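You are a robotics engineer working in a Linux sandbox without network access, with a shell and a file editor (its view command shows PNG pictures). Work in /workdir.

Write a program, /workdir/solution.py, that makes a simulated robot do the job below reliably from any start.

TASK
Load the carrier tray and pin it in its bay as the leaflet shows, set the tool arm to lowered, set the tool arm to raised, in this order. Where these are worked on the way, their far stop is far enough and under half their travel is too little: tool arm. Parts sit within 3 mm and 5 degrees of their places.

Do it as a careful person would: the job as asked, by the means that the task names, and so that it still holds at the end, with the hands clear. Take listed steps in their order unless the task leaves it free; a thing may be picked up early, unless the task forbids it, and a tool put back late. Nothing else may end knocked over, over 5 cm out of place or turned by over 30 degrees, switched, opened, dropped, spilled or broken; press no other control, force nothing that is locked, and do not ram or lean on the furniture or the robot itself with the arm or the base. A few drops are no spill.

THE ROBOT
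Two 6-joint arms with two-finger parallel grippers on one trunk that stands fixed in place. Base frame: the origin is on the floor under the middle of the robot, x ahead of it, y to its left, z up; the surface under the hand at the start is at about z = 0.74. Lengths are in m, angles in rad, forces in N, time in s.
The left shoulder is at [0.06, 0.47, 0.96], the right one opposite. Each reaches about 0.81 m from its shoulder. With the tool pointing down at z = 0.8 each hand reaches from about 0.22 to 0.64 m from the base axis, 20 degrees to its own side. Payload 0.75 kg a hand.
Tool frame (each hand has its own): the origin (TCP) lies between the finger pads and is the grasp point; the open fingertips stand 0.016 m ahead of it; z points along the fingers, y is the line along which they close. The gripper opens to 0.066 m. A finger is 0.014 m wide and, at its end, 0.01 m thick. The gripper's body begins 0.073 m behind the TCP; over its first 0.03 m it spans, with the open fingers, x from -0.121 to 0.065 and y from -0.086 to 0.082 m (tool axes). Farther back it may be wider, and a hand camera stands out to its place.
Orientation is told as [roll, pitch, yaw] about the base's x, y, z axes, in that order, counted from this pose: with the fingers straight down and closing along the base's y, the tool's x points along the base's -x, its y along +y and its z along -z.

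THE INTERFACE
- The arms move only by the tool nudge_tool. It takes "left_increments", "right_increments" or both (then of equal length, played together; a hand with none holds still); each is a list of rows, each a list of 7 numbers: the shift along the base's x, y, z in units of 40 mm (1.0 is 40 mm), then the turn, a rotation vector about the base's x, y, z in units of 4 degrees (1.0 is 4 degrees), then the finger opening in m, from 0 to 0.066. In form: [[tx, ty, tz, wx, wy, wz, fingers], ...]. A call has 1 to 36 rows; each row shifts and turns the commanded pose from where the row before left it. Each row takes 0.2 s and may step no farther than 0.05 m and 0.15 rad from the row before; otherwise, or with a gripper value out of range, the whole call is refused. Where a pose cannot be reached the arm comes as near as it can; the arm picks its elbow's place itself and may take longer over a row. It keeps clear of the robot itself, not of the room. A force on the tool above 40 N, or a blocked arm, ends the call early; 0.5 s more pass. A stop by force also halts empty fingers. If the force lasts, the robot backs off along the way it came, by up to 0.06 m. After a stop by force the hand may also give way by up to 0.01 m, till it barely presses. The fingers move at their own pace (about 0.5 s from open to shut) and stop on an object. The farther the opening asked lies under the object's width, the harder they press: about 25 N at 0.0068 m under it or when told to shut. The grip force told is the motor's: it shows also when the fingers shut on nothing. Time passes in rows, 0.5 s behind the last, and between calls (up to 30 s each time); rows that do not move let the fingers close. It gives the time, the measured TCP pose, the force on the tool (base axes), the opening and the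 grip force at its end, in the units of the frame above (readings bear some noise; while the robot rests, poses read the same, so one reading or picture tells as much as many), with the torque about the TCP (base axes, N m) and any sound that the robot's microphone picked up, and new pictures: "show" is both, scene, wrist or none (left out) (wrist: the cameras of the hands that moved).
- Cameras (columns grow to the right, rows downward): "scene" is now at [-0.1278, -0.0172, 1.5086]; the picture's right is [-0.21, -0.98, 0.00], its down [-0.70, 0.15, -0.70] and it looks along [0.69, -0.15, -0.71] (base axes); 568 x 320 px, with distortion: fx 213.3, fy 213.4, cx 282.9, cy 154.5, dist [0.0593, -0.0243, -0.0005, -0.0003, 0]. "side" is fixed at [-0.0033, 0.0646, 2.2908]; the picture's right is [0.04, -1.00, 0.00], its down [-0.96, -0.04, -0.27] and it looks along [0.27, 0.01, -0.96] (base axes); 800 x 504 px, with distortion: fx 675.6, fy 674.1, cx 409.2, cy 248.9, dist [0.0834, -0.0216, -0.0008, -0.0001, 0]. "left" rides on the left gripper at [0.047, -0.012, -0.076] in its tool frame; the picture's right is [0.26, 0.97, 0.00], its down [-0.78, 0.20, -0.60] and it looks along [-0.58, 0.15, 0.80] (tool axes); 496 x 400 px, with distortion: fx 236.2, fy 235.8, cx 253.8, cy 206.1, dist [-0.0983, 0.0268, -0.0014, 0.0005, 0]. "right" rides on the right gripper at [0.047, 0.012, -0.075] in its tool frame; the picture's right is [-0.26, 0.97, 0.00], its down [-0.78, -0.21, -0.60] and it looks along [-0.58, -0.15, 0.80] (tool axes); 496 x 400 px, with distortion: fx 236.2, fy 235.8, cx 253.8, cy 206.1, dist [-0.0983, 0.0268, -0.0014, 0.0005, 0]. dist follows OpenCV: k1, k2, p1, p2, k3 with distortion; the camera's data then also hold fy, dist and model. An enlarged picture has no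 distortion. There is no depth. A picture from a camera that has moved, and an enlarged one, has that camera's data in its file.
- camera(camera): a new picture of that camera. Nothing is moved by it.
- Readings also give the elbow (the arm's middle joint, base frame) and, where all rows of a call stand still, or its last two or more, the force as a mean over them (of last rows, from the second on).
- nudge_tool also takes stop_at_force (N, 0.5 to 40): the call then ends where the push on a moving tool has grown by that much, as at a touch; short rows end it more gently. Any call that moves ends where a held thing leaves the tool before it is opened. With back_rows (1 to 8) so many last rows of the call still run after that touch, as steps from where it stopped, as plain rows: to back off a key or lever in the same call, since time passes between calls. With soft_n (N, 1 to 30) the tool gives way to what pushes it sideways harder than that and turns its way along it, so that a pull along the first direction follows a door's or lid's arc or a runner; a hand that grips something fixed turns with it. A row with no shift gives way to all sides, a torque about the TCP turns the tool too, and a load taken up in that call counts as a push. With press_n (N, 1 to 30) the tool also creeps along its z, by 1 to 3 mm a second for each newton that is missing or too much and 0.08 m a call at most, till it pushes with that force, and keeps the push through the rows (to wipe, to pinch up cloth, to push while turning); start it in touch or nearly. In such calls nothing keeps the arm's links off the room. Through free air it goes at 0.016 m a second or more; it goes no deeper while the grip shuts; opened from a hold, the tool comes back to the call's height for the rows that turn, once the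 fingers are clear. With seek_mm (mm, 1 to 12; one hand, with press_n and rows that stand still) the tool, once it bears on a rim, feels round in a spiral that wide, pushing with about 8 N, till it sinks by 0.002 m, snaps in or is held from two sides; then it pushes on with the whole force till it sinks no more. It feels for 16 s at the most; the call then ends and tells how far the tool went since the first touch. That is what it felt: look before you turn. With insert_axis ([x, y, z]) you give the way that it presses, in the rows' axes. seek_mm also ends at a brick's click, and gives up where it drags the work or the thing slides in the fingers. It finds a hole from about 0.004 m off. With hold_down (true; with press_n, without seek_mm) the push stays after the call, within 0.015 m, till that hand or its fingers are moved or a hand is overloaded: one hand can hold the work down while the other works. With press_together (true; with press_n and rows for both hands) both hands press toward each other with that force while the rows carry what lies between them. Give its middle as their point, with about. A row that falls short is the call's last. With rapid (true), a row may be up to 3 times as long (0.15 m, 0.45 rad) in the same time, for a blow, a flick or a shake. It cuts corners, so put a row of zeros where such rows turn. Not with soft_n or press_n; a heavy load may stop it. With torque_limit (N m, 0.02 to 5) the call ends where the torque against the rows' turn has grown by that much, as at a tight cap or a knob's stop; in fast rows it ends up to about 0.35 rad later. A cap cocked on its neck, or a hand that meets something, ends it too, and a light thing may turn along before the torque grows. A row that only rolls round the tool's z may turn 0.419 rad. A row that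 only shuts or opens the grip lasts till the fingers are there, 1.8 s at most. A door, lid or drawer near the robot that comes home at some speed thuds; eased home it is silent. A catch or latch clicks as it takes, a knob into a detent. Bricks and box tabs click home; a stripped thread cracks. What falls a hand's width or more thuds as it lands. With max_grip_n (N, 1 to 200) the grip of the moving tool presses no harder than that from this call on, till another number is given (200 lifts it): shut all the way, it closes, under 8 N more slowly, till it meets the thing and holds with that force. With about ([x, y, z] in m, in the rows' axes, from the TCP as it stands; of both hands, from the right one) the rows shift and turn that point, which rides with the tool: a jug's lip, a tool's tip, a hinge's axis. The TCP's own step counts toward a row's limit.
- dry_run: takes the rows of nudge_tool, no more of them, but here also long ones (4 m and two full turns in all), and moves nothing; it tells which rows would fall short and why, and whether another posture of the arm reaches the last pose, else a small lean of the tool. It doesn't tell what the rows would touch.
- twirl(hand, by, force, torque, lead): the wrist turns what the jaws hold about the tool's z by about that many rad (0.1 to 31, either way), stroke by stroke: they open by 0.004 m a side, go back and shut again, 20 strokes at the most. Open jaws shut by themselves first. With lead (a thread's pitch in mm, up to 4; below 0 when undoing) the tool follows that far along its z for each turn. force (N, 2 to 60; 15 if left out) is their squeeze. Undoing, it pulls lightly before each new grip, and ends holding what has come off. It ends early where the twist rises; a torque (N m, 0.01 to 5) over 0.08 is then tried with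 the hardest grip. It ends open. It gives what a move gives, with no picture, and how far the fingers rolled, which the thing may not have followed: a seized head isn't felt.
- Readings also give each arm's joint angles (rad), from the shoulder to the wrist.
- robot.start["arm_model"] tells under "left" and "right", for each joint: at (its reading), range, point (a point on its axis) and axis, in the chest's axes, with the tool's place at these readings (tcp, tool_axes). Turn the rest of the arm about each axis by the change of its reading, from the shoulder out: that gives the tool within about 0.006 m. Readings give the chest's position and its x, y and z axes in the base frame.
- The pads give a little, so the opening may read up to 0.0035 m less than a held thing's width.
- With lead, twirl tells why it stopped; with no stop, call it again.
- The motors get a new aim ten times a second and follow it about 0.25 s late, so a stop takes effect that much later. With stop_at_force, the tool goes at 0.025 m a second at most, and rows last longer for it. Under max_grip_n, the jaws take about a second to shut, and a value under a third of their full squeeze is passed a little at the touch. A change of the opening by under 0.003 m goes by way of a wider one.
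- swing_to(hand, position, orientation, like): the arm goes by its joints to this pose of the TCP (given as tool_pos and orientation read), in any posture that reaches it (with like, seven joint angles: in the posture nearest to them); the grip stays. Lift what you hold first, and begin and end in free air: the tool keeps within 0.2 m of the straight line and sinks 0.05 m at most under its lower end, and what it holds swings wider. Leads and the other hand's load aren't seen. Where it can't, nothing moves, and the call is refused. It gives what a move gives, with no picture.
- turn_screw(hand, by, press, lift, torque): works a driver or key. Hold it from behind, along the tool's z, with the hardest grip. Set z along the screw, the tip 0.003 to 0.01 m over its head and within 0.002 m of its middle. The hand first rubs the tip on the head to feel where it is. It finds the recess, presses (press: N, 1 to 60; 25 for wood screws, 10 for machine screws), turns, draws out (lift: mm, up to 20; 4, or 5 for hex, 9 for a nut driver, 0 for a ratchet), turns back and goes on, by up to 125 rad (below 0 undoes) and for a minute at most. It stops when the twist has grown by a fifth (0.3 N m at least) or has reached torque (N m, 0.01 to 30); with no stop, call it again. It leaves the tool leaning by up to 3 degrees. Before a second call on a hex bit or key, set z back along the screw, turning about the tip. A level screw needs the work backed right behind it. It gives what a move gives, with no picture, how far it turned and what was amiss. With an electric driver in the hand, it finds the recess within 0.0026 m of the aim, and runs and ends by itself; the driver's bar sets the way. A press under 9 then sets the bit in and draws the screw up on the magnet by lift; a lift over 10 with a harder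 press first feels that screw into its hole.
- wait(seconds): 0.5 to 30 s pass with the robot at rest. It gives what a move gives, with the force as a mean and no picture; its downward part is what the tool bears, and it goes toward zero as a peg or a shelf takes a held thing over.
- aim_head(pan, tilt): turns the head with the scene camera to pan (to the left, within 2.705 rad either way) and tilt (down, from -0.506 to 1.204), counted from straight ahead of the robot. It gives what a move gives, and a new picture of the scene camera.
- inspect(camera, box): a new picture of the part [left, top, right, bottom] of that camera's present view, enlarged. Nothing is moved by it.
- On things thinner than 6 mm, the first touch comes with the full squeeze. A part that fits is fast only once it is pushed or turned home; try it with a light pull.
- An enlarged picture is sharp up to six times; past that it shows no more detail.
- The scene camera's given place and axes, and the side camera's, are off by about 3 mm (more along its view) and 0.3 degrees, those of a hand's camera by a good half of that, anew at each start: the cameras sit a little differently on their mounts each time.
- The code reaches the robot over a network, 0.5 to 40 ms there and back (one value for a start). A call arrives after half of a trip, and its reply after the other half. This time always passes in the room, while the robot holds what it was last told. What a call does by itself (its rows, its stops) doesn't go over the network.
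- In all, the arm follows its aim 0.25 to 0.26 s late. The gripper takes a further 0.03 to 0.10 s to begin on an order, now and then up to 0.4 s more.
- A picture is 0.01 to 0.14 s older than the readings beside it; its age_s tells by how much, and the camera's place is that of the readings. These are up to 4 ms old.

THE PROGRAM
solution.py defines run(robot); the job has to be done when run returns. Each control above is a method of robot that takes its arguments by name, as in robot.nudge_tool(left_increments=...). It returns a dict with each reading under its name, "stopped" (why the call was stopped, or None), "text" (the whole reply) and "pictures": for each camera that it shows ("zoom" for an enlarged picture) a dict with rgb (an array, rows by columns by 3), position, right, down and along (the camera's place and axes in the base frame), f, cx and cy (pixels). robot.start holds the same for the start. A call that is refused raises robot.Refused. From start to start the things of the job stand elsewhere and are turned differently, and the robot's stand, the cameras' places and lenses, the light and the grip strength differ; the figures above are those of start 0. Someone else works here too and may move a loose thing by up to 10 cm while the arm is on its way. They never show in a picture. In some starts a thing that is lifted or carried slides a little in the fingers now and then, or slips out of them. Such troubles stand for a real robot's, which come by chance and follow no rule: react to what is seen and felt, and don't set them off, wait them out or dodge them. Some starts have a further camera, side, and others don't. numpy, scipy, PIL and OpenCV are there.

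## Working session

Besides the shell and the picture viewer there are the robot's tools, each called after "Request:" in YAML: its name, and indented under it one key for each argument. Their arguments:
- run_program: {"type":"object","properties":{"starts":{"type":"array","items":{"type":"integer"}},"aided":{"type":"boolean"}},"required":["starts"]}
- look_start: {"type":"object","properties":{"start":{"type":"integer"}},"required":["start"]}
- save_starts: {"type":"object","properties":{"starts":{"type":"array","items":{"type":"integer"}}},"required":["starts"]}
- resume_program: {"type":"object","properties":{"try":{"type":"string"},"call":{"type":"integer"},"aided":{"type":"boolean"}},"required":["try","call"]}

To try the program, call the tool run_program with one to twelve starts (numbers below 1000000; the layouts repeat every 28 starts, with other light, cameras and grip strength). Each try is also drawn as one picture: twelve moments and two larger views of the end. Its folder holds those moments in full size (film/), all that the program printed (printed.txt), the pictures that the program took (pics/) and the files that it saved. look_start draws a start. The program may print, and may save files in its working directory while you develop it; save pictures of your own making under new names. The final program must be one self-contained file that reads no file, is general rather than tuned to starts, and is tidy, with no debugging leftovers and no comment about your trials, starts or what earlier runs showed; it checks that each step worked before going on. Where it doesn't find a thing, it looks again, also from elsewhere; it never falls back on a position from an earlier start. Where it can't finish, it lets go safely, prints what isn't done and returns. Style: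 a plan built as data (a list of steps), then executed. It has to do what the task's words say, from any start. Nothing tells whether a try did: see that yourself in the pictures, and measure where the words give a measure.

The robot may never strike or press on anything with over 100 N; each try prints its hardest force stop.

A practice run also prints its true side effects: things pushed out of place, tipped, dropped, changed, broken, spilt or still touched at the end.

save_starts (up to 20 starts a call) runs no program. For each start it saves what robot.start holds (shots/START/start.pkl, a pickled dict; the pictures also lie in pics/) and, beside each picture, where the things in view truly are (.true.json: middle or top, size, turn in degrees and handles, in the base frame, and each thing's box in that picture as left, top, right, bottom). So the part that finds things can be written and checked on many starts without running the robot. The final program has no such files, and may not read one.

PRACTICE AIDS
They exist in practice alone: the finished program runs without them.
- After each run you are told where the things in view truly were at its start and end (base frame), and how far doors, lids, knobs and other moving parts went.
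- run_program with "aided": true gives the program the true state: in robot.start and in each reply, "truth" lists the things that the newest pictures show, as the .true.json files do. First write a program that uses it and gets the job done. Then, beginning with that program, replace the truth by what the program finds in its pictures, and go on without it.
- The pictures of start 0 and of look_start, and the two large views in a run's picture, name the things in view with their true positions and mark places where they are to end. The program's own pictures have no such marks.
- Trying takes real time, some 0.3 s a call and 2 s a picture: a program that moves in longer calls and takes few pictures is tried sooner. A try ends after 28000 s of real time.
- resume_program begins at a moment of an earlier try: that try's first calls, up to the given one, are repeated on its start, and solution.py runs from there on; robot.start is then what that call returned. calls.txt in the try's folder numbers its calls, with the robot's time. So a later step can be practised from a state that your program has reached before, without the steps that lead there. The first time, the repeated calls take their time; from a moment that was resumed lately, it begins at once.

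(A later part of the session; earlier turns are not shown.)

Request:
run_program:
  starts: [254,258,259,261,264,265,267,268,269,271]

```text
start 254: the program ran to its end; ended at 1359 s after 461 calls; force stops 0; side effects: none; picture: runs/036_start254/film.png
truly, at the start (base frame, m): carrier tray middle [0.494, 0.253, 0.758], turned 122.0 degrees; sample coil middle [0.559, -0.384, 0.773], turned 86.0 degrees; sample coil middle [0.558, -0.249, 0.773], turned 121.0 degrees; sample coil middle [0.323, -0.22, 0.773], turned -45.0 degrees; sample coil middle [0.494, -0.042, 0.783], turned 88.0 degrees; sample coil middle [0.441, -0.203, 0.747], turned 120.0 degrees; sample coil middle [0.579, -0.071, 0.783], turned -35.0 degrees; index pin middle [0.279, 0.002, 0.76], turned 44.0 degrees; tool arm middle [0.555, -0.071, 0.981], slid to 0.0 (shut 0.0, open 0.08); sixth feeler middle [0.533, -0.13, 0.913], slid to -0.0 (shut 0.0, open 0.007); fourth feeler middle [0.533, -0.008, 0.913], slid to -0.0 (shut 0.0, open 0.007)
truly, at the end (base frame, m): carrier tray middle [0.498, -0.049, 0.768], turned -90.0 degrees; sample coil middle [0.577, 0.011, 0.795], turned -89.0 degrees; sample coil middle [0.533, -0.111, 0.795], turned -90.0 degrees; sample coil middle [0.577, -0.11, 0.795], turned -90.0 degrees; sample coil middle [0.532, 0.011, 0.795], turned -90.0 degrees; sample coil middle [0.533, -0.049, 0.795], turned -90.0 degrees; sample coil middle [0.576, -0.05, 0.795], turned -90.0 degrees; index pin middle [0.413, -0.05, 0.761], turned -103.0 degrees; tool arm middle [0.555, -0.071, 0.981], slid to -0.0 (shut 0.0, open 0.08)
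truly, parts that move: tool arm slides from 0 (shut) to 80 (open) mm: 0 at the start, 0 to 80 on the way, -0 at the end; sixth feeler slides from 0 (shut) to 7 (open) mm: -0 at the start, -0 to 3.2 on the way, -0 at the end; fourth feeler slides from 0 (shut) to 7 (open) mm: -0 at the start, -0 to 3.2 on the way, -0 at the end; first feeler slides from 0 (shut) to 7 (open) mm: -0 at the start, -0 to -0 on the way, -0 at the end; fifth feeler slides from 0 (shut) to 7 (open) mm: -0 at the start, -0 to 3.2 on the way, -0 at the end; third feeler slides from 0 (shut) to 7 (open) mm: -0 at the start, -0 to -0 on the way, -0 at the end; second feeler slides from 0 (shut) to 7 (open) mm: -0 at the start, -0 to -0 on the way, -0 at the end

start 258: the program ran to its end; ended at 1153 s after 422 calls; force stops 0; side effects: none; picture: runs/036_start258/film.png
truly, at the start (base frame, m): carrier tray middle [0.446, 0.445, 0.758], turned -162.0 degrees; sample coil middle [0.39, -0.097, 0.773], turned 11.0 degrees; sample coil middle [0.387, 0.091, 0.783], turned -127.0 degrees; sample coil middle [0.413, 0.022, 0.783], turned 4.0 degrees; sample coil middle [0.544, 0.081, 0.783], turned 164.0 degrees; sample coil middle [0.675, -0.159, 0.773], turned 153.0 degrees; sample coil middle [0.29, -0.185, 0.773], turned -102.0 degrees; index pin middle [0.484, 0.225, 0.76], turned -12.0 degrees; tool arm middle [0.555, 0.029, 0.981], slid to 0.0 (shut 0.0, open 0.08); sixth feeler middle [0.533, -0.03, 0.913], slid to -0.0 (shut 0.0, open 0.007); fourth feeler middle [0.533, 0.092, 0.913], slid to -0.0 (shut 0.0, open 0.007)
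truly, at the end (base frame, m): carrier tray middle [0.498, 0.05, 0.768], turned -90.0 degrees; sample coil middle [0.534, 0.05, 0.795], turned -90.0 degrees; sample coil middle [0.577, 0.051, 0.795], turned -91.0 degrees; sample coil middle [0.577, -0.01, 0.795], turned -91.0 degrees; sample coil middle [0.533, 0.11, 0.795], turned -90.0 degrees; sample coil middle [0.578, 0.11, 0.795], turned -90.0 degrees; sample coil middle [0.533, -0.012, 0.795], turned -90.0 degrees; index pin middle [0.413, 0.05, 0.761], turned 108.0 degrees; tool arm middle [0.555, 0.029, 0.981], slid to 0.0 (shut 0.0, open 0.08)
truly, parts that move: tool arm slides from 0 (shut) to 80 (open) mm: 0 at the start, 0 to 80 on the way, 0 at the end; sixth feeler slides from 0 (shut) to 7 (open) mm: -0 at the start, -0 to 3.2 on the way, -0 at the end; fourth feeler slides from 0 (shut) to 7 (open) mm: -0 at the start, -0 to 3.2 on the way, -0 at the end; fifth feeler slides from 0 (shut) to 7 (open) mm: -0 at the start, -0 to 3.2 on the way, -0 at the end; first feeler slides from 0 (shut) to 7 (open) mm: -0 at the start, -0 to 3.2 on the way, -0 at the end; third feeler slides from 0 (shut) to 7 (open) mm: -0 at the start, -0 to -0 on the way, -0 at the end; second feeler slides from 0 (shut) to 7 (open) mm: -0 at the start, -0 to 3.2 on the way, -0 at the end
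load coil 6: the blue coil doesn't go in

start 259: the program ran to its end; ended at 1234 s after 440 calls; force stops 0; side effects: none; picture: runs/036_start259/film.png
truly, at the start (base frame, m): carrier tray middle [0.505, 0.299, 0.758], turned 31.0 degrees; sample coil middle [0.469, 0.006, 0.783], turned -151.0 degrees; sample coil middle [0.239, -0.348, 0.773], turned 96.0 degrees; sample coil middle [0.457, -0.169, 0.747], turned 138.0 degrees; sample coil middle [0.342, -0.164, 0.773], turned -72.0 degrees; sample coil middle [0.587, -0.164, 0.773], turned 6.0 degrees; sample coil middle [0.386, -0.053, 0.783], turned 13.0 degrees; index pin middle [0.304, 0.233, 0.76], turned -169.0 degrees; tool arm middle [0.505, -0.021, 0.981], slid to 0.0 (shut 0.0, open 0.08); fourth feeler middle [0.483, 0.041, 0.913], slid to -0.0 (shut 0.0, open 0.007); fifth feeler middle [0.483, -0.02, 0.913], slid to -0.0 (shut 0.0, open 0.007)
truly, at the end (base frame, m): carrier tray middle [0.449, 0.0, 0.768], turned -90.0 degrees; sample coil middle [0.483, 0.0, 0.795], turned -90.0 degrees; sample coil middle [0.483, -0.06, 0.795], turned -91.0 degrees; sample coil middle [0.484, 0.062, 0.795], turned -90.0 degrees; sample coil middle [0.528, -0.06, 0.795], turned -90.0 degrees; sample coil middle [0.527, 0.06, 0.795], turned -90.0 degrees; sample coil middle [0.527, 0.0, 0.795], turned -90.0 degrees; index pin middle [0.363, 0.001, 0.761], turned 101.0 degrees; tool arm middle [0.505, -0.021, 0.981], slid to 0.0 (shut 0.0, open 0.08)
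truly, parts that move: tool arm slides from 0 (shut) to 80 (open) mm: 0 at the start, 0 to 80 on the way, 0 at the end; fourth feeler slides from 0 (shut) to 7 (open) mm: -0 at the start, -0 to 3.2 on the way, -0 at the end; fifth feeler slides from 0 (shut) to 7 (open) mm: -0 at the start, -0 to 3.2 on the way, -0 at the end; sixth feeler slides from 0 (shut) to 7 (open) mm: -0 at the start, -0 to 3.2 on the way, -0 at the end; third feeler slides from 0 (shut) to 7 (open) mm: -0 at the start, -0 to 3.2 on the way, -0 at the end; second feeler slides from 0 (shut) to 7 (open) mm: -0 at the start, -0 to 3.2 on the way, -0 at the end; first feeler slides from 0 (shut) to 7 (open) mm: -0 at the start, -0 to 3.2 on the way, -0 at the end

start 261: the program ran to its end; ended at 1267 s after 480 calls; force stops 0; side effects: none; picture: runs/036_start261/film.png
truly, at the start (base frame, m): carrier tray middle [0.511, 0.467, 0.758], turned -174.0 degrees; sample coil middle [0.329, -0.356, 0.773], turned 64.0 degrees; sample coil middle [0.512, 0.003, 0.783], turned 9.0 degrees; sample coil middle [0.283, -0.227, 0.773], turned 76.0 degrees; sample coil middle [0.325, -0.112, 0.773], turned 39.0 degrees; sample coil middle [0.581, -0.166, 0.773], turned 161.0 degrees; sample coil middle [0.457, -0.102, 0.773], turned 146.0 degrees; index pin middle [0.605, 0.266, 0.75], turned -18.0 degrees; tool arm middle [0.555, 0.029, 0.981], slid to 0.0 (shut 0.0, open 0.08); fourth feeler middle [0.533, 0.092, 0.913], slid to -0.0 (shut 0.0, open 0.007); fifth feeler middle [0.533, 0.031, 0.913], slid to -0.0 (shut 0.0, open 0.007)
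truly, at the end (base frame, m): carrier tray middle [0.498, 0.05, 0.768], turned -90.0 degrees; sample coil middle [0.577, 0.111, 0.795], turned -91.0 degrees; sample coil middle [0.577, 0.049, 0.795], turned -90.0 degrees; sample coil middle [0.533, 0.11, 0.795], turned -90.0 degrees; sample coil middle [0.577, -0.011, 0.795], turned -90.0 degrees; sample coil middle [0.532, 0.05, 0.795], turned -90.0 degrees; sample coil middle [0.533, -0.01, 0.795], turned -90.0 degrees; index pin middle [0.413, 0.05, 0.761], turned 147.0 degrees; tool arm middle [0.555, 0.029, 0.981], slid to 0.0 (shut 0.0, open 0.08)
truly, parts that move: tool arm slides from 0 (shut) to 80 (open) mm: 0 at the start, 0 to 80 on the way, 0 at the end; fourth feeler slides from 0 (shut) to 7 (open) mm: -0 at the start, -0 to 3.2 on the way, -0 at the end; fifth feeler slides from 0 (shut) to 7 (open) mm: -0 at the start, -0 to 3.2 on the way, -0 at the end; first feeler slides from 0 (shut) to 7 (open) mm: -0 at the start, -0 to 3.2 on the way, -0 at the end; third feeler slides from 0 (shut) to 7 (open) mm: -0 at the start, -0 to -0 on the way, -0 at the end; sixth feeler slides from 0 (shut) to 7 (open) mm: -0 at the start, -0 to 3.2 on the way, -0 at the end; second feeler slides from 0 (shut) to 7 (open) mm: -0 at the start, -0 to 3.2 on the way, -0 at the end

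start 264: the program ran to its end; ended at 1142 s after 417 calls; force stops 0; side effects: none; picture: runs/036_start264/film.png
truly, at the start (base frame, m): carrier tray middle [0.385, 0.235, 0.758], turned -100.0 degrees; sample coil middle [0.317, -0.09, 0.783], turned 39.0 degrees; sample coil middle [0.43, -0.078, 0.783], turned 29.0 degrees; sample coil middle [0.439, -0.533, 0.773], turned 26.0 degrees; sample coil middle [0.567, -0.3, 0.773], turned 67.0 degrees; sample coil middle [0.47, -0.275, 0.773], turned -77.0 degrees; sample coil middle [0.462, -0.411, 0.773], turned 157.0 degrees; index pin middle [0.476, 0.076, 0.76], turned 138.0 degrees; tool arm middle [0.505, -0.121, 0.981], slid to 0.0 (shut 0.0, open 0.08); fourth feeler middle [0.483, -0.059, 0.913], slid to -0.0 (shut 0.0, open 0.007)
truly, at the end (base frame, m): carrier tray middle [0.448, -0.099, 0.768], turned -90.0 degrees; sample coil middle [0.484, -0.099, 0.795], turned -90.0 degrees; sample coil middle [0.483, -0.16, 0.795], turned -90.0 degrees; sample coil middle [0.483, -0.038, 0.795], turned -90.0 degrees; sample coil middle [0.527, -0.159, 0.795], turned -90.0 degrees; sample coil middle [0.527, -0.037, 0.795], turned -90.0 degrees; sample coil middle [0.527, -0.099, 0.795], turned -90.0 degrees; index pin middle [0.363, -0.099, 0.761], turned 166.0 degrees; tool arm middle [0.505, -0.121, 0.981], slid to -0.0 (shut 0.0, open 0.08)
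truly, parts that move: tool arm slides from 0 (shut) to 80 (open) mm: 0 at the start, 0 to 80 on the way, -0 at the end; fourth feeler slides from 0 (shut) to 7 (open) mm: -0 at the start, -0 to 3.2 on the way, -0 at the end; fifth feeler slides from 0 (shut) to 7 (open) mm: -0 at the start, -0 to 3.2 on the way, -0 at the end; first feeler slides from 0 (shut) to 7 (open) mm: -0 at the start, -0 to -0 on the way, -0 at the end; sixth feeler slides from 0 (shut) to 7 (open) mm: -0 at the start, -0 to 3.2 on the way, -0 at the end; second feeler slides from 0 (shut) to 7 (open) mm: -0 at the start, -0 to 3.2 on the way, -0 at the end; third feeler slides from 0 (shut) to 7 (open) mm: -0 at the start, -0 to 3.2 on the way, -0 at the end

start 265: the program ran to its end; ended at 985 s after 358 calls; force stops 0; side effects: none; picture: runs/036_start265/film.png
truly, at the start (base frame, m): carrier tray middle [0.421, 0.426, 0.758], turned -174.0 degrees; sample coil middle [0.345, 0.146, 0.783], turned 4.0 degrees; sample coil middle [0.374, 0.007, 0.783], turned -121.0 degrees; sample coil middle [0.535, 0.033, 0.783], turned 39.0 degrees; sample coil middle [0.418, 0.109, 0.783], turned 56.0 degrees; sample coil middle [0.508, -0.155, 0.773], turned -104.0 degrees; sample coil middle [0.544, -0.267, 0.773], turned 114.0 degrees; index pin middle [0.384, 0.275, 0.76], turned 153.0 degrees; tool arm middle [0.555, 0.029, 0.981], slid to 0.0 (shut 0.0, open 0.08); fourth feeler middle [0.533, 0.092, 0.913], slid to -0.0 (shut 0.0, open 0.007); fifth feeler middle [0.533, 0.031, 0.913], slid to -0.0 (shut 0.0, open 0.007)
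truly, at the end (base frame, m): carrier tray middle [0.498, 0.05, 0.768], turned -90.0 degrees; sample coil middle [0.577, 0.111, 0.795], turned -90.0 degrees; sample coil middle [0.577, 0.05, 0.795], turned -90.0 degrees; sample coil middle [0.577, -0.011, 0.795], turned -90.0 degrees; sample coil middle [0.534, 0.111, 0.795], turned -90.0 degrees; sample coil middle [0.533, 0.05, 0.795], turned -90.0 degrees; sample coil middle [0.534, -0.01, 0.795], turned -90.0 degrees; index pin middle [0.413, 0.05, 0.761], turned -29.0 degrees; tool arm middle [0.555, 0.029, 0.981], slid to -0.0 (shut 0.0, open 0.08)
truly, parts that move: tool arm slides from 0 (shut) to 80 (open) mm: 0 at the start, 0 to 80 on the way, -0 at the end; fourth feeler slides from 0 (shut) to 7 (open) mm: -0 at the start, -0 to 3.2 on the way, -0 at the end; fifth feeler slides from 0 (shut) to 7 (open) mm: -0 at the start, -0 to 3.2 on the way, -0 at the end; first feeler slides from 0 (shut) to 7 (open) mm: -0 at the start, -0 to 3.2 on the way, -0 at the end; third feeler slides from 0 (shut) to 7 (open) mm: -0 at the start, -0 to -0 on the way, -0 at the end; sixth feeler slides from 0 (shut) to 7 (open) mm: -0 at the start, -0 to 3.2 on the way, -0 at the end; second feeler slides from 0 (shut) to 7 (open) mm: -0 at the start, -0 to 3.2 on the way, -0 at the end

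start 267: the program ran to its end; ended at 1160 s after 410 calls; force stops 0; side effects: none; picture: runs/036_start267/film.png
truly, at the start (base frame, m): carrier tray middle [0.494, 0.433, 0.758], turned -76.0 degrees; sample coil middle [0.328, -0.012, 0.783], turned -38.0 degrees; sample coil middle [0.48, -0.329, 0.773], turned 100.0 degrees; sample coil middle [0.54, -0.145, 0.773], turned -63.0 degrees; sample coil middle [0.485, 0.002, 0.783], turned -162.0 degrees; sample coil middle [0.343, -0.071, 0.783], turned 143.0 degrees; sample coil middle [0.426, -0.392, 0.773], turned 87.0 degrees; index pin middle [0.291, 0.055, 0.76], turned -18.0 degrees; tool arm middle [0.555, 0.029, 0.981], slid to 0.0 (shut 0.0, open 0.08); fifth feeler middle [0.533, 0.031, 0.913], slid to -0.0 (shut 0.0, open 0.007); fourth feeler middle [0.533, 0.092, 0.913], slid to -0.0 (shut 0.0, open 0.007); sixth feeler middle [0.533, -0.03, 0.913], slid to -0.0 (shut 0.0, open 0.007)
truly, at the end (base frame, m): carrier tray middle [0.497, 0.05, 0.768], turned -89.0 degrees; sample coil middle [0.533, 0.051, 0.795], turned -89.0 degrees; sample coil middle [0.577, 0.052, 0.795], turned -89.0 degrees; sample coil middle [0.577, -0.01, 0.795], turned -88.0 degrees; sample coil middle [0.532, 0.112, 0.795], turned -89.0 degrees; sample coil middle [0.576, 0.112, 0.795], turned -90.0 degrees; sample coil middle [0.533, -0.01, 0.795], turned -90.0 degrees; index pin middle [0.413, 0.049, 0.761], turned -3.0 degrees; tool arm middle [0.555, 0.029, 0.981], slid to 0.0 (shut 0.0, open 0.08)
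truly, parts that move: tool arm slides from 0 (shut) to 80 (open) mm: 0 at the start, 0 to 80 on the way, 0 at the end; fifth feeler slides from 0 (shut) to 7 (open) mm: -0 at the start, -0 to 3.2 on the way, -0 at the end; fourth feeler slides from 0 (shut) to 7 (open) mm: -0 at the start, -0 to 3.2 on the way, -0 at the end; sixth feeler slides from 0 (shut) to 7 (open) mm: -0 at the start, -0 to 3.2 on the way, -0 at the end; first feeler slides from 0 (shut) to 7 (open) mm: -0 at the start, -0 to -0 on the way, -0 at the end; third feeler slides from 0 (shut) to 7 (open) mm: -0 at the start, -0 to -0 on the way, -0 at the end; second feeler slides from 0 (shut) to 7 (open) mm: -0 at the start, -0 to -0 on the way, -0 at the end

start 268: the program ran to its end; ended at 1233 s after 435 calls; force stops 0; side effects: none; picture: runs/036_start268/film.png
truly, at the start (base frame, m): carrier tray middle [0.429, 0.396, 0.758], turned 137.0 degrees; sample coil middle [0.485, 0.018, 0.783], turned 81.0 degrees; sample coil middle [0.539, -0.001, 0.783], turned 112.0 degrees; sample coil middle [0.475, -0.401, 0.773], turned -109.0 degrees; sample coil middle [0.307, -0.139, 0.773], turned 132.0 degrees; sample coil middle [0.385, -0.33, 0.773], turned 12.0 degrees; sample coil middle [0.543, -0.183, 0.773], turned -67.0 degrees; index pin middle [0.305, 0.194, 0.76], turned 39.0 degrees; tool arm middle [0.555, 0.029, 0.981], slid to 0.0 (shut 0.0, open 0.08); fourth feeler middle [0.533, 0.092, 0.913], slid to -0.0 (shut 0.0, open 0.007); fifth feeler middle [0.533, 0.031, 0.913], slid to -0.0 (shut 0.0, open 0.007); sixth feeler middle [0.533, -0.03, 0.913], slid to -0.0 (shut 0.0, open 0.007)
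truly, at the end (base frame, m): carrier tray middle [0.498, 0.049, 0.768], turned -90.0 degrees; sample coil middle [0.577, 0.11, 0.795], turned -90.0 degrees; sample coil middle [0.578, 0.05, 0.795], turned -90.0 degrees; sample coil middle [0.533, 0.11, 0.795], turned -90.0 degrees; sample coil middle [0.577, -0.011, 0.795], turned -90.0 degrees; sample coil middle [0.533, 0.049, 0.795], turned -90.0 degrees; sample coil middle [0.533, -0.011, 0.795], turned -89.0 degrees; index pin middle [0.413, 0.049, 0.761], turned -13.0 degrees; tool arm middle [0.555, 0.029, 0.981], slid to 0.0 (shut 0.0, open 0.08)
truly, parts that move: tool arm slides from 0 (shut) to 80 (open) mm: 0 at the start, 0 to 80 on the way, 0 at the end; fourth feeler slides from 0 (shut) to 7 (open) mm: -0 at the start, -0 to 3.2 on the way, -0 at the end; fifth feeler slides from 0 (shut) to 7 (open) mm: -0 at the start, -0 to 3.2 on the way, -0 at the end; sixth feeler slides from 0 (shut) to 7 (open) mm: -0 at the start, -0 to 3.2 on the way, -0 at the end; first feeler slides from 0 (shut) to 7 (open) mm: -0 at the start, -0 to -0 on the way, -0 at the end; third feeler slides from 0 (shut) to 7 (open) mm: -0 at the start, -0 to -0 on the way, -0 at the end; second feeler slides from 0 (shut) to 7 (open) mm: -0 at the start, -0 to -0 on the way, -0 at the end

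start 269: the program ran to its end; ended at 1200 s after 420 calls; force stops 0; side effects: none; picture: runs/036_start269/film.png
truly, at the start (base frame, m): carrier tray middle [0.451, 0.259, 0.758], turned -116.0 degrees; sample coil middle [0.306, -0.21, 0.773], turned -127.0 degrees; sample coil middle [0.475, -0.255, 0.773], turned 169.0 degrees; sample coil middle [0.472, -0.079, 0.783], turned -67.0 degrees; sample coil middle [0.399, -0.122, 0.783], turned -18.0 degrees; sample coil middle [0.338, -0.484, 0.773], turned -97.0 degrees; sample coil middle [0.379, -0.032, 0.783], turned 24.0 degrees; index pin middle [0.258, 0.139, 0.76], turned 126.0 degrees; tool arm middle [0.505, -0.071, 0.981], slid to 0.0 (shut 0.0, open 0.08); fourth feeler middle [0.483, -0.009, 0.913], slid to -0.0 (shut 0.0, open 0.007); fifth feeler middle [0.483, -0.07, 0.913], slid to -0.0 (shut 0.0, open 0.007)
truly, at the end (base frame, m): carrier tray middle [0.449, -0.049, 0.768], turned -90.0 degrees; sample coil middle [0.484, -0.048, 0.795], turned -90.0 degrees; sample coil middle [0.484, -0.111, 0.795], turned -90.0 degrees; sample coil middle [0.528, -0.109, 0.795], turned -90.0 degrees; sample coil middle [0.484, 0.012, 0.795], turned -90.0 degrees; sample coil middle [0.528, 0.013, 0.795], turned -90.0 degrees; sample coil middle [0.528, -0.048, 0.795], turned -90.0 degrees; index pin middle [0.363, -0.049, 0.761], turned -56.0 degrees; tool arm middle [0.505, -0.071, 0.981], slid to 0.0 (shut 0.0, open 0.08)
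truly, parts that move: tool arm slides from 0 (shut) to 80 (open) mm: 0 at the start, 0 to 80 on the way, 0 at the end; fourth feeler slides from 0 (shut) to 7 (open) mm: -0 at the start, -0 to 3.2 on the way, -0 at the end; fifth feeler slides from 0 (shut) to 7 (open) mm: -0 at the start, -0 to 3.2 on the way, -0 at the end; first feeler slides from 0 (shut) to 7 (open) mm: -0 at the start, -0 to 3.2 on the way, -0 at the end; sixth feeler slides from 0 (shut) to 7 (open) mm: -0 at the start, -0 to 3.2 on the way, -0 at the end; third feeler slides from 0 (shut) to 7 (open) mm: -0 at the start, -0 to 3.2 on the way, -0 at the end; second feeler slides from 0 (shut) to 7 (open) mm: -0 at the start, -0 to 3.2 on the way, -0 at the end

start 271: the program ran to its end; ended at 1190 s after 411 calls; force stops 0; side effects: none; picture: runs/036_start271/film.png
truly, at the start (base frame, m): carrier tray middle [0.425, 0.266, 0.758], turned 19.0 degrees; sample coil middle [0.52, -0.172, 0.773], turned 118.0 degrees; sample coil middle [0.461, -0.024, 0.783], turned 79.0 degrees; sample coil middle [0.264, -0.34, 0.773], turned 176.0 degrees; sample coil middle [0.415, 0.072, 0.783], turned -147.0 degrees; sample coil middle [0.247, -0.266, 0.773], turned -76.0 degrees; sample coil middle [0.238, -0.066, 0.773], turned 124.0 degrees; index pin middle [0.255, 0.244, 0.76], turned -82.0 degrees; tool arm middle [0.505, -0.021, 0.981], slid to 0.0 (shut 0.0, open 0.08); sixth feeler middle [0.483, -0.08, 0.913], slid to -0.0 (shut 0.0, open 0.007)
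truly, at the end (base frame, m): carrier tray middle [0.449, 0.0, 0.768], turned -90.0 degrees; sample coil middle [0.484, -0.001, 0.795], turned -90.0 degrees; sample coil middle [0.527, 0.0, 0.795], turned -90.0 degrees; sample coil middle [0.527, -0.062, 0.795], turned -90.0 degrees; sample coil middle [0.484, 0.061, 0.795], turned -91.0 degrees; sample coil middle [0.528, 0.061, 0.795], turned -91.0 degrees; sample coil middle [0.484, -0.062, 0.795], turned -91.0 degrees; index pin middle [0.364, 0.0, 0.761], turned 99.0 degrees; tool arm middle [0.505, -0.021, 0.981], slid to -0.0 (shut 0.0, open 0.08)
truly, parts that move: tool arm slides from 0 (shut) to 80 (open) mm: 0 at the start, 0 to 80 on the way, -0 at the end; sixth feeler slides from 0 (shut) to 7 (open) mm: -0 at the start, -0 to 3.2 on the way, -0 at the end; first feeler slides from 0 (shut) to 7 (open) mm: -0 at the start, -0 to 3.2 on the way, -0 at the end; fourth feeler slides from 0 (shut) to 7 (open) mm: -0 at the start, -0 to 3.2 on the way, -0 at the end; fifth feeler slides from 0 (shut) to 7 (open) mm: -0 at the start, -0 to 3.2 on the way, -0 at the end; second feeler slides from 0 (shut) to 7 (open) mm: -0 at the start, -0 to 3.2 on the way, -0 at the end; third feeler slides from 0 (shut) to 7 (open) mm: -0 at the start, -0 to 3.2 on the way, -0 at the end
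load coil 4: the red coil isn't where it was
```

```bash
cd /workdir; md5sum solution.py final_v2.py; ls runs | tail -15; cat mm.py; ls runs/036_start254/pics | tail -30
```

```text
c62b5a35dc4ad4e196769e037186cd7b  solution.py
c62b5a35dc4ad4e196769e037186cd7b  final_v2.py
032_start249
032_start250
033_start244
034_start244
035_start244
036_start254
036_start258
036_start259
036_start261
036_start264
036_start265
036_start267
036_start268
036_start269
036_start271
import sys,cv2,glob,numpy as np
d=sys.argv[1]; ids=eval(sys.argv[2]); cols=int(sys.argv[3]); W,H=(int(x) for x in (sys.argv[4] if len(sys.argv)>4 else '496x330').split('x'))
ims=[]
for i in ids:
    f=glob.glob(f'runs/{d}/pics/{i:03d}_*.png')
    if not f: continue
    im=cv2.imread(f[0]); s=min(W/im.shape[1],H/im.shape[0]); im=cv2.resize(im,None,fx=s,fy=s,interpolation=cv2.INTER_CUBIC)
    o=np.zeros((H,W,3),np.uint8); o[:im.shape[0],:im.shape[1]]=im[:H,:W]; cv2.putText(o,str(i),(3,14),0,.5,(0,255,255),1); ims.append(o)
while len(ims)%cols: ims.append(ims[0]*0)
cv2.imwrite('pics/m.png',np.vstack([np.hstack(ims[k:k+cols]) for k in range(0,len(ims),cols)]))
464_right.json
464_right.png
467_right.json
467_right.png
469_zoom.json
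469_zoom.png
473_zoom.json
473_zoom.png
484_zoom.json
484_zoom.png
485_zoom.json
485_zoom.png
488_right.json
488_right.png
494_zoom.json
494_zoom.png
499_zoom.json
499_zoom.png
504_scene.json
504_scene.png
505_zoom.json
505_zoom.png
506_zoom.json
506_zoom.png
507_zoom.json
507_zoom.png
508_zoom.json
508_zoom.png
509_zoom.json
509_zoom.png
```

```bash
cd /workdir; cat > mf.py <<'E'
import glob,cv2,numpy as np,os,re
ims=[]
for s in [254,258,259,261,264,265,267,268,269,271]:
    d=f'runs/036_start{s}/pics'
    fs=sorted(glob.glob(d+'/*.png'),key=lambda f:int(os.path.basename(f).split('_')[0]))
    k=max(i for i,f in enumerate(fs) if f.endswith('_scene.png'))
    print(s,[os.path.basename(f) for f in fs[k:]])
    f=fs[k+1]
    im=cv2.imread(f); W,H=480,330; sc=min(W/im.shape[1],H/im.shape[0]); im=cv2.resize(im,None,fx=sc,fy=sc,interpolation=cv2.INTER_CUBIC)
    o=np.zeros((H,W,3),np.uint8); o[:im.shape[0],:im.shape[1]]=im[:H,:W]; cv2.putText(o,str(s),(3,14),0,.5,(0,255,255),1); ims.append(o)
while len(ims)%4: ims.append(ims[0]*0)
cv2.imwrite('pics/mf.png',np.vstack([np.hstack(ims[k:k+4]) for k in range(0,len(ims),4)]))
E
rm -f pics/mf.png; python3 mf.py; for s in 254 258 271; do echo == $s; cat runs/036_start$s/printed.txt | head -20; done
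```

```text
254 ['504_scene.png', '505_zoom.png', '506_zoom.png', '507_zoom.png', '508_zoom.png', '509_zoom.png']
258 ['460_scene.png', '461_zoom.png', '462_zoom.png', '463_zoom.png', '464_zoom.png', '465_zoom.png', '466_zoom.png']
259 ['479_scene.png', '480_zoom.png', '481_zoom.png', '482_zoom.png', '483_zoom.png', '484_zoom.png', '485_zoom.png']
261 ['519_scene.png', '520_zoom.png', '521_zoom.png', '522_zoom.png', '523_zoom.png', '524_zoom.png', '525_zoom.png']
264 ['458_scene.png', '459_zoom.png', '460_zoom.png', '461_zoom.png', '462_zoom.png', '463_zoom.png']
265 ['396_scene.png', '397_zoom.png', '398_zoom.png', '399_zoom.png', '400_zoom.png', '401_zoom.png', '402_zoom.png']
267 ['449_scene.png', '450_zoom.png', '451_zoom.png', '452_zoom.png', '453_zoom.png', '454_zoom.png', '455_zoom.png']
268 ['474_scene.png', '475_zoom.png', '476_zoom.png', '477_zoom.png', '478_zoom.png', '479_zoom.png', '480_zoom.png']
269 ['461_scene.png', '462_zoom.png', '463_zoom.png', '464_zoom.png', '465_zoom.png', '466_zoom.png']
271 ['448_scene.png', '449_zoom.png', '450_zoom.png', '451_zoom.png', '452_zoom.png', '453_zoom.png', '454_zoom.png']
== 254
== 258
load coil 6: the blue coil doesn't go in
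== 271
load coil 4: the red coil isn't where it was
```

View /workdir/pics/mf.png

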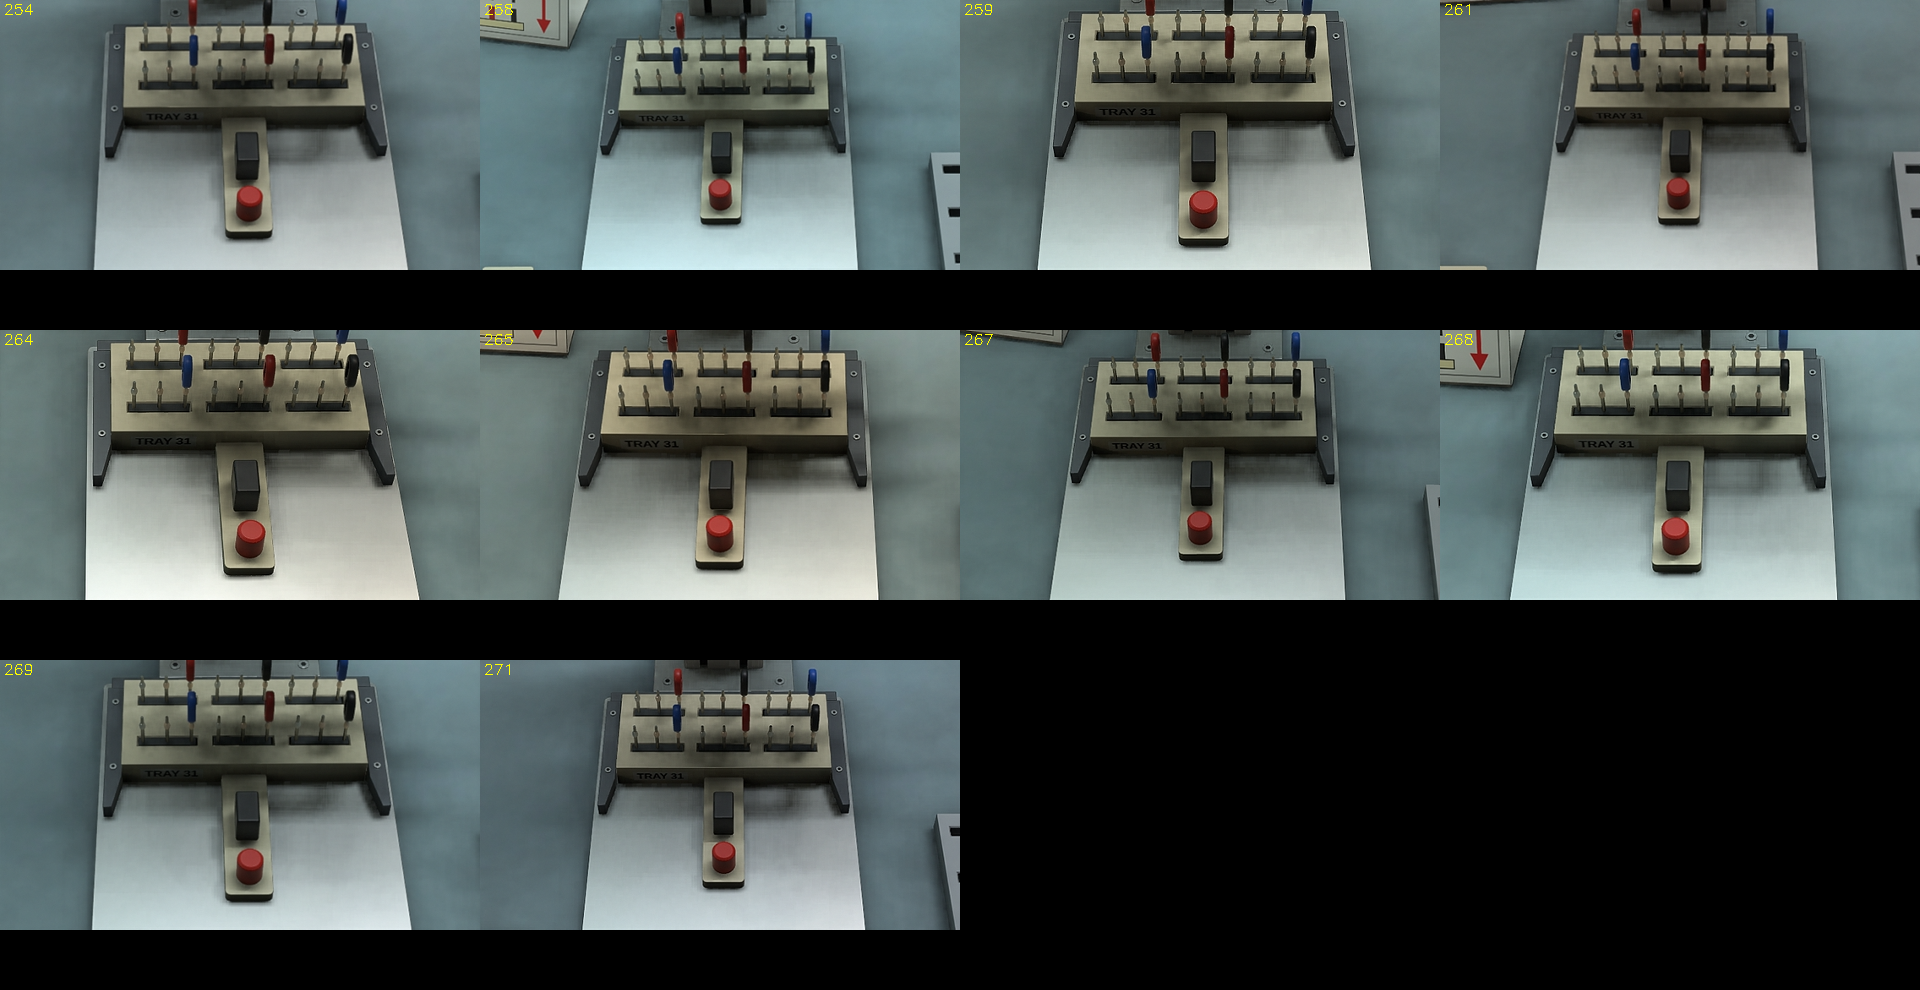

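```bash
cd /workdir; for s in 254 258 271; do ls runs/036_start$s/pics | grep png | head -14 | tr '\n' ' '; echo; done; grep -n "def read_leaflet" -A45 solution.py | head -90
```

```text
000_left.png 000_right.png 000_scene.png 000_side.png 004_scene.png 005_zoom.png 006_zoom.png 007_scene.png 008_zoom.png 009_scene.png 010_zoom.png 013_left.png 016_left.png 019_left.png 
000_left.png 000_right.png 000_scene.png 000_side.png 004_scene.png 005_zoom.png 006_zoom.png 007_scene.png 008_zoom.png 009_scene.png 010_zoom.png 013_left.png 016_left.png 020_left.png 
000_left.png 000_right.png 000_scene.png 000_side.png 004_scene.png 005_zoom.png 006_zoom.png 007_scene.png 008_zoom.png 009_scene.png 010_zoom.png 013_left.png 017_left.png 020_left.png 
1233:    def read_leaflet(self):
1234-        attitudes = spin(EZ, np.arange(-126, -53, 4) * DEG) @ spin(EX, 60 * DEG)
1235-        self.leaflet, view = self.locate(LEAFLET, attitudes, grid((0.45, 0.85), (-0.65, 0.65), 0.006, BENCH))
1236-        if not self.leaflet:
1237-            raise Trouble("the leaflet isn't in sight")
1238-
1239-        def patch(x, y):
1240-            return carry(self.leaflet.frame, np.array([(x + a, y + b, 0) for a in (-3, 0, 3) for b in (-14, -12, 12, 14)]) * MM)
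1241-
1242-        order = []
1243-        for pocket, (x, y) in enumerate(RING_MARKS):
1244-            ends = [patch(x, y), patch(x - 49, y)]
1245-            lights = [np.median(view.sample(view.layers[..., BRIGHT], end)) for end in ends]
1246-            if abs(lights[0] - lights[1]) < 0.2:
1247-                raise Trouble("a ring on the leaflet can't be made out")
1248-            turned = lights[1] < lights[0]
1249-            order.append((COILS[colour_at(view, ends[int(turned)])], seat(pocket, turned)))
1250-        self.order = order
1251-
1252-    def before_bay(self, frame):
1253-        """Whether the tray in this pose lies in line with the bay's guides."""
1254-        local = inverse(self.bay.frame) @ frame
1255-        return abs(local[0, 3]) < 0.012 and -0.15 < local[1, 3] < 0.012 and abs(heading(local)) < 8 * DEG
1256-
1257-    def under_tray(self, frame):
1258-        """The height of what lies under each point of the tray's foot."""
1259-        foot, heights = carry(frame, TRAY_FOOT), np.full(len(TRAY_FOOT), BENCH)
1260-        for centre, half in self.bay.boxes[:1] if self.before_bay(frame) else self.bay.boxes + self.rack.boxes:
1261-            over = (np.abs(carry(inverse(centre), foot)) < half)[:, :2].all(1)
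1262-            heights = np.maximum(heights, over * (centre[2, 3] + half[2]))
1263-        return heights
1264-
1265-    def tray_rest(self, frame):
1266-        """The tray's pose made level, unless it lies tilted over some edge, and the further slack that this leaves."""
1267-        heights = self.under_tray(frame)
1268-        level = heights[np.linalg.norm(TRAY_FOOT, axis=1) < 0.025].min()
1269-        return (levelled(frame, level), np.zeros(6)) if heights.max() < level + MM else (frame, np.array(TILTED))
1270-
1271-    def find_tray(self):
1272-        spots = grid((0.2, 0.72), (-0.6, 0.7), 0.007, BENCH + 0.003)
1273-        overview = self.head.overview
1274-        cream = cv2.dilate(overview.stands_out(CREAM, 61), np.ones((5, 5)))
1275-        spots = spots[overview.sample(cream, spots + TRAY_TOP * EZ) > 0.12]
1276-        tray, view = self.locate(TRAY, spin(EZ, np.arange(0, 360, 6) * DEG), spots)
1277-        if not tray:
1278-            raise Trouble("the tray isn't in sight")
```

```bash
cd /workdir; head -20 runs/036_start254/calls.txt | cut -c1-200; ls runs/036_start254
```

```text
1 2.7 s swing_to
2 5.0 s swing_to
3 6.2 s aim_head
4 7.1 s inspect
5 8.4 s inspect
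6 9.5 s aim_head
7 11.3 s inspect
8 12.4 s aim_head
9 14.2 s inspect
10 20.5 s nudge_tool
11 20.5 s camera
12 29.4 s nudge_tool
13 29.4 s camera
14 40.2 s nudge_tool
15 40.2 s camera
16 50.3 s nudge_tool
17 52.2 s nudge_tool
18 52.2 s camera
19 61.3 s nudge_tool
20 61.3 s camera
calls.txt
film
film.png
pics
printed.txt
solution.py
```

```bash
cd /workdir; cat > mf2.py <<'E'
import glob,cv2,numpy as np,os,re
ims=[]
for s in [254,258,259,261,264,265,267,268,269,271]:
    f=f'runs/036_start{s}/pics/008_zoom.png'
    im=cv2.imread(f); W,H=480,290; sc=min(W/im.shape[1],H/im.shape[0]); im=cv2.resize(im,None,fx=sc,fy=sc,interpolation=cv2.INTER_AREA)
    o=np.zeros((H,W,3),np.uint8); o[:im.shape[0],:im.shape[1]]=im[:H,:W]; cv2.putText(o,str(s),(3,14),0,.5,(0,255,255),1); ims.append(o)
while len(ims)%4: ims.append(ims[0]*0)
cv2.imwrite('pics/mf2.png',np.vstack([np.hstack(ims[k:k+4]) for k in range(0,len(ims),4)]))
E
rm -f pics/mf2.png; python3 mf2.py
```

```text
(no output)
```

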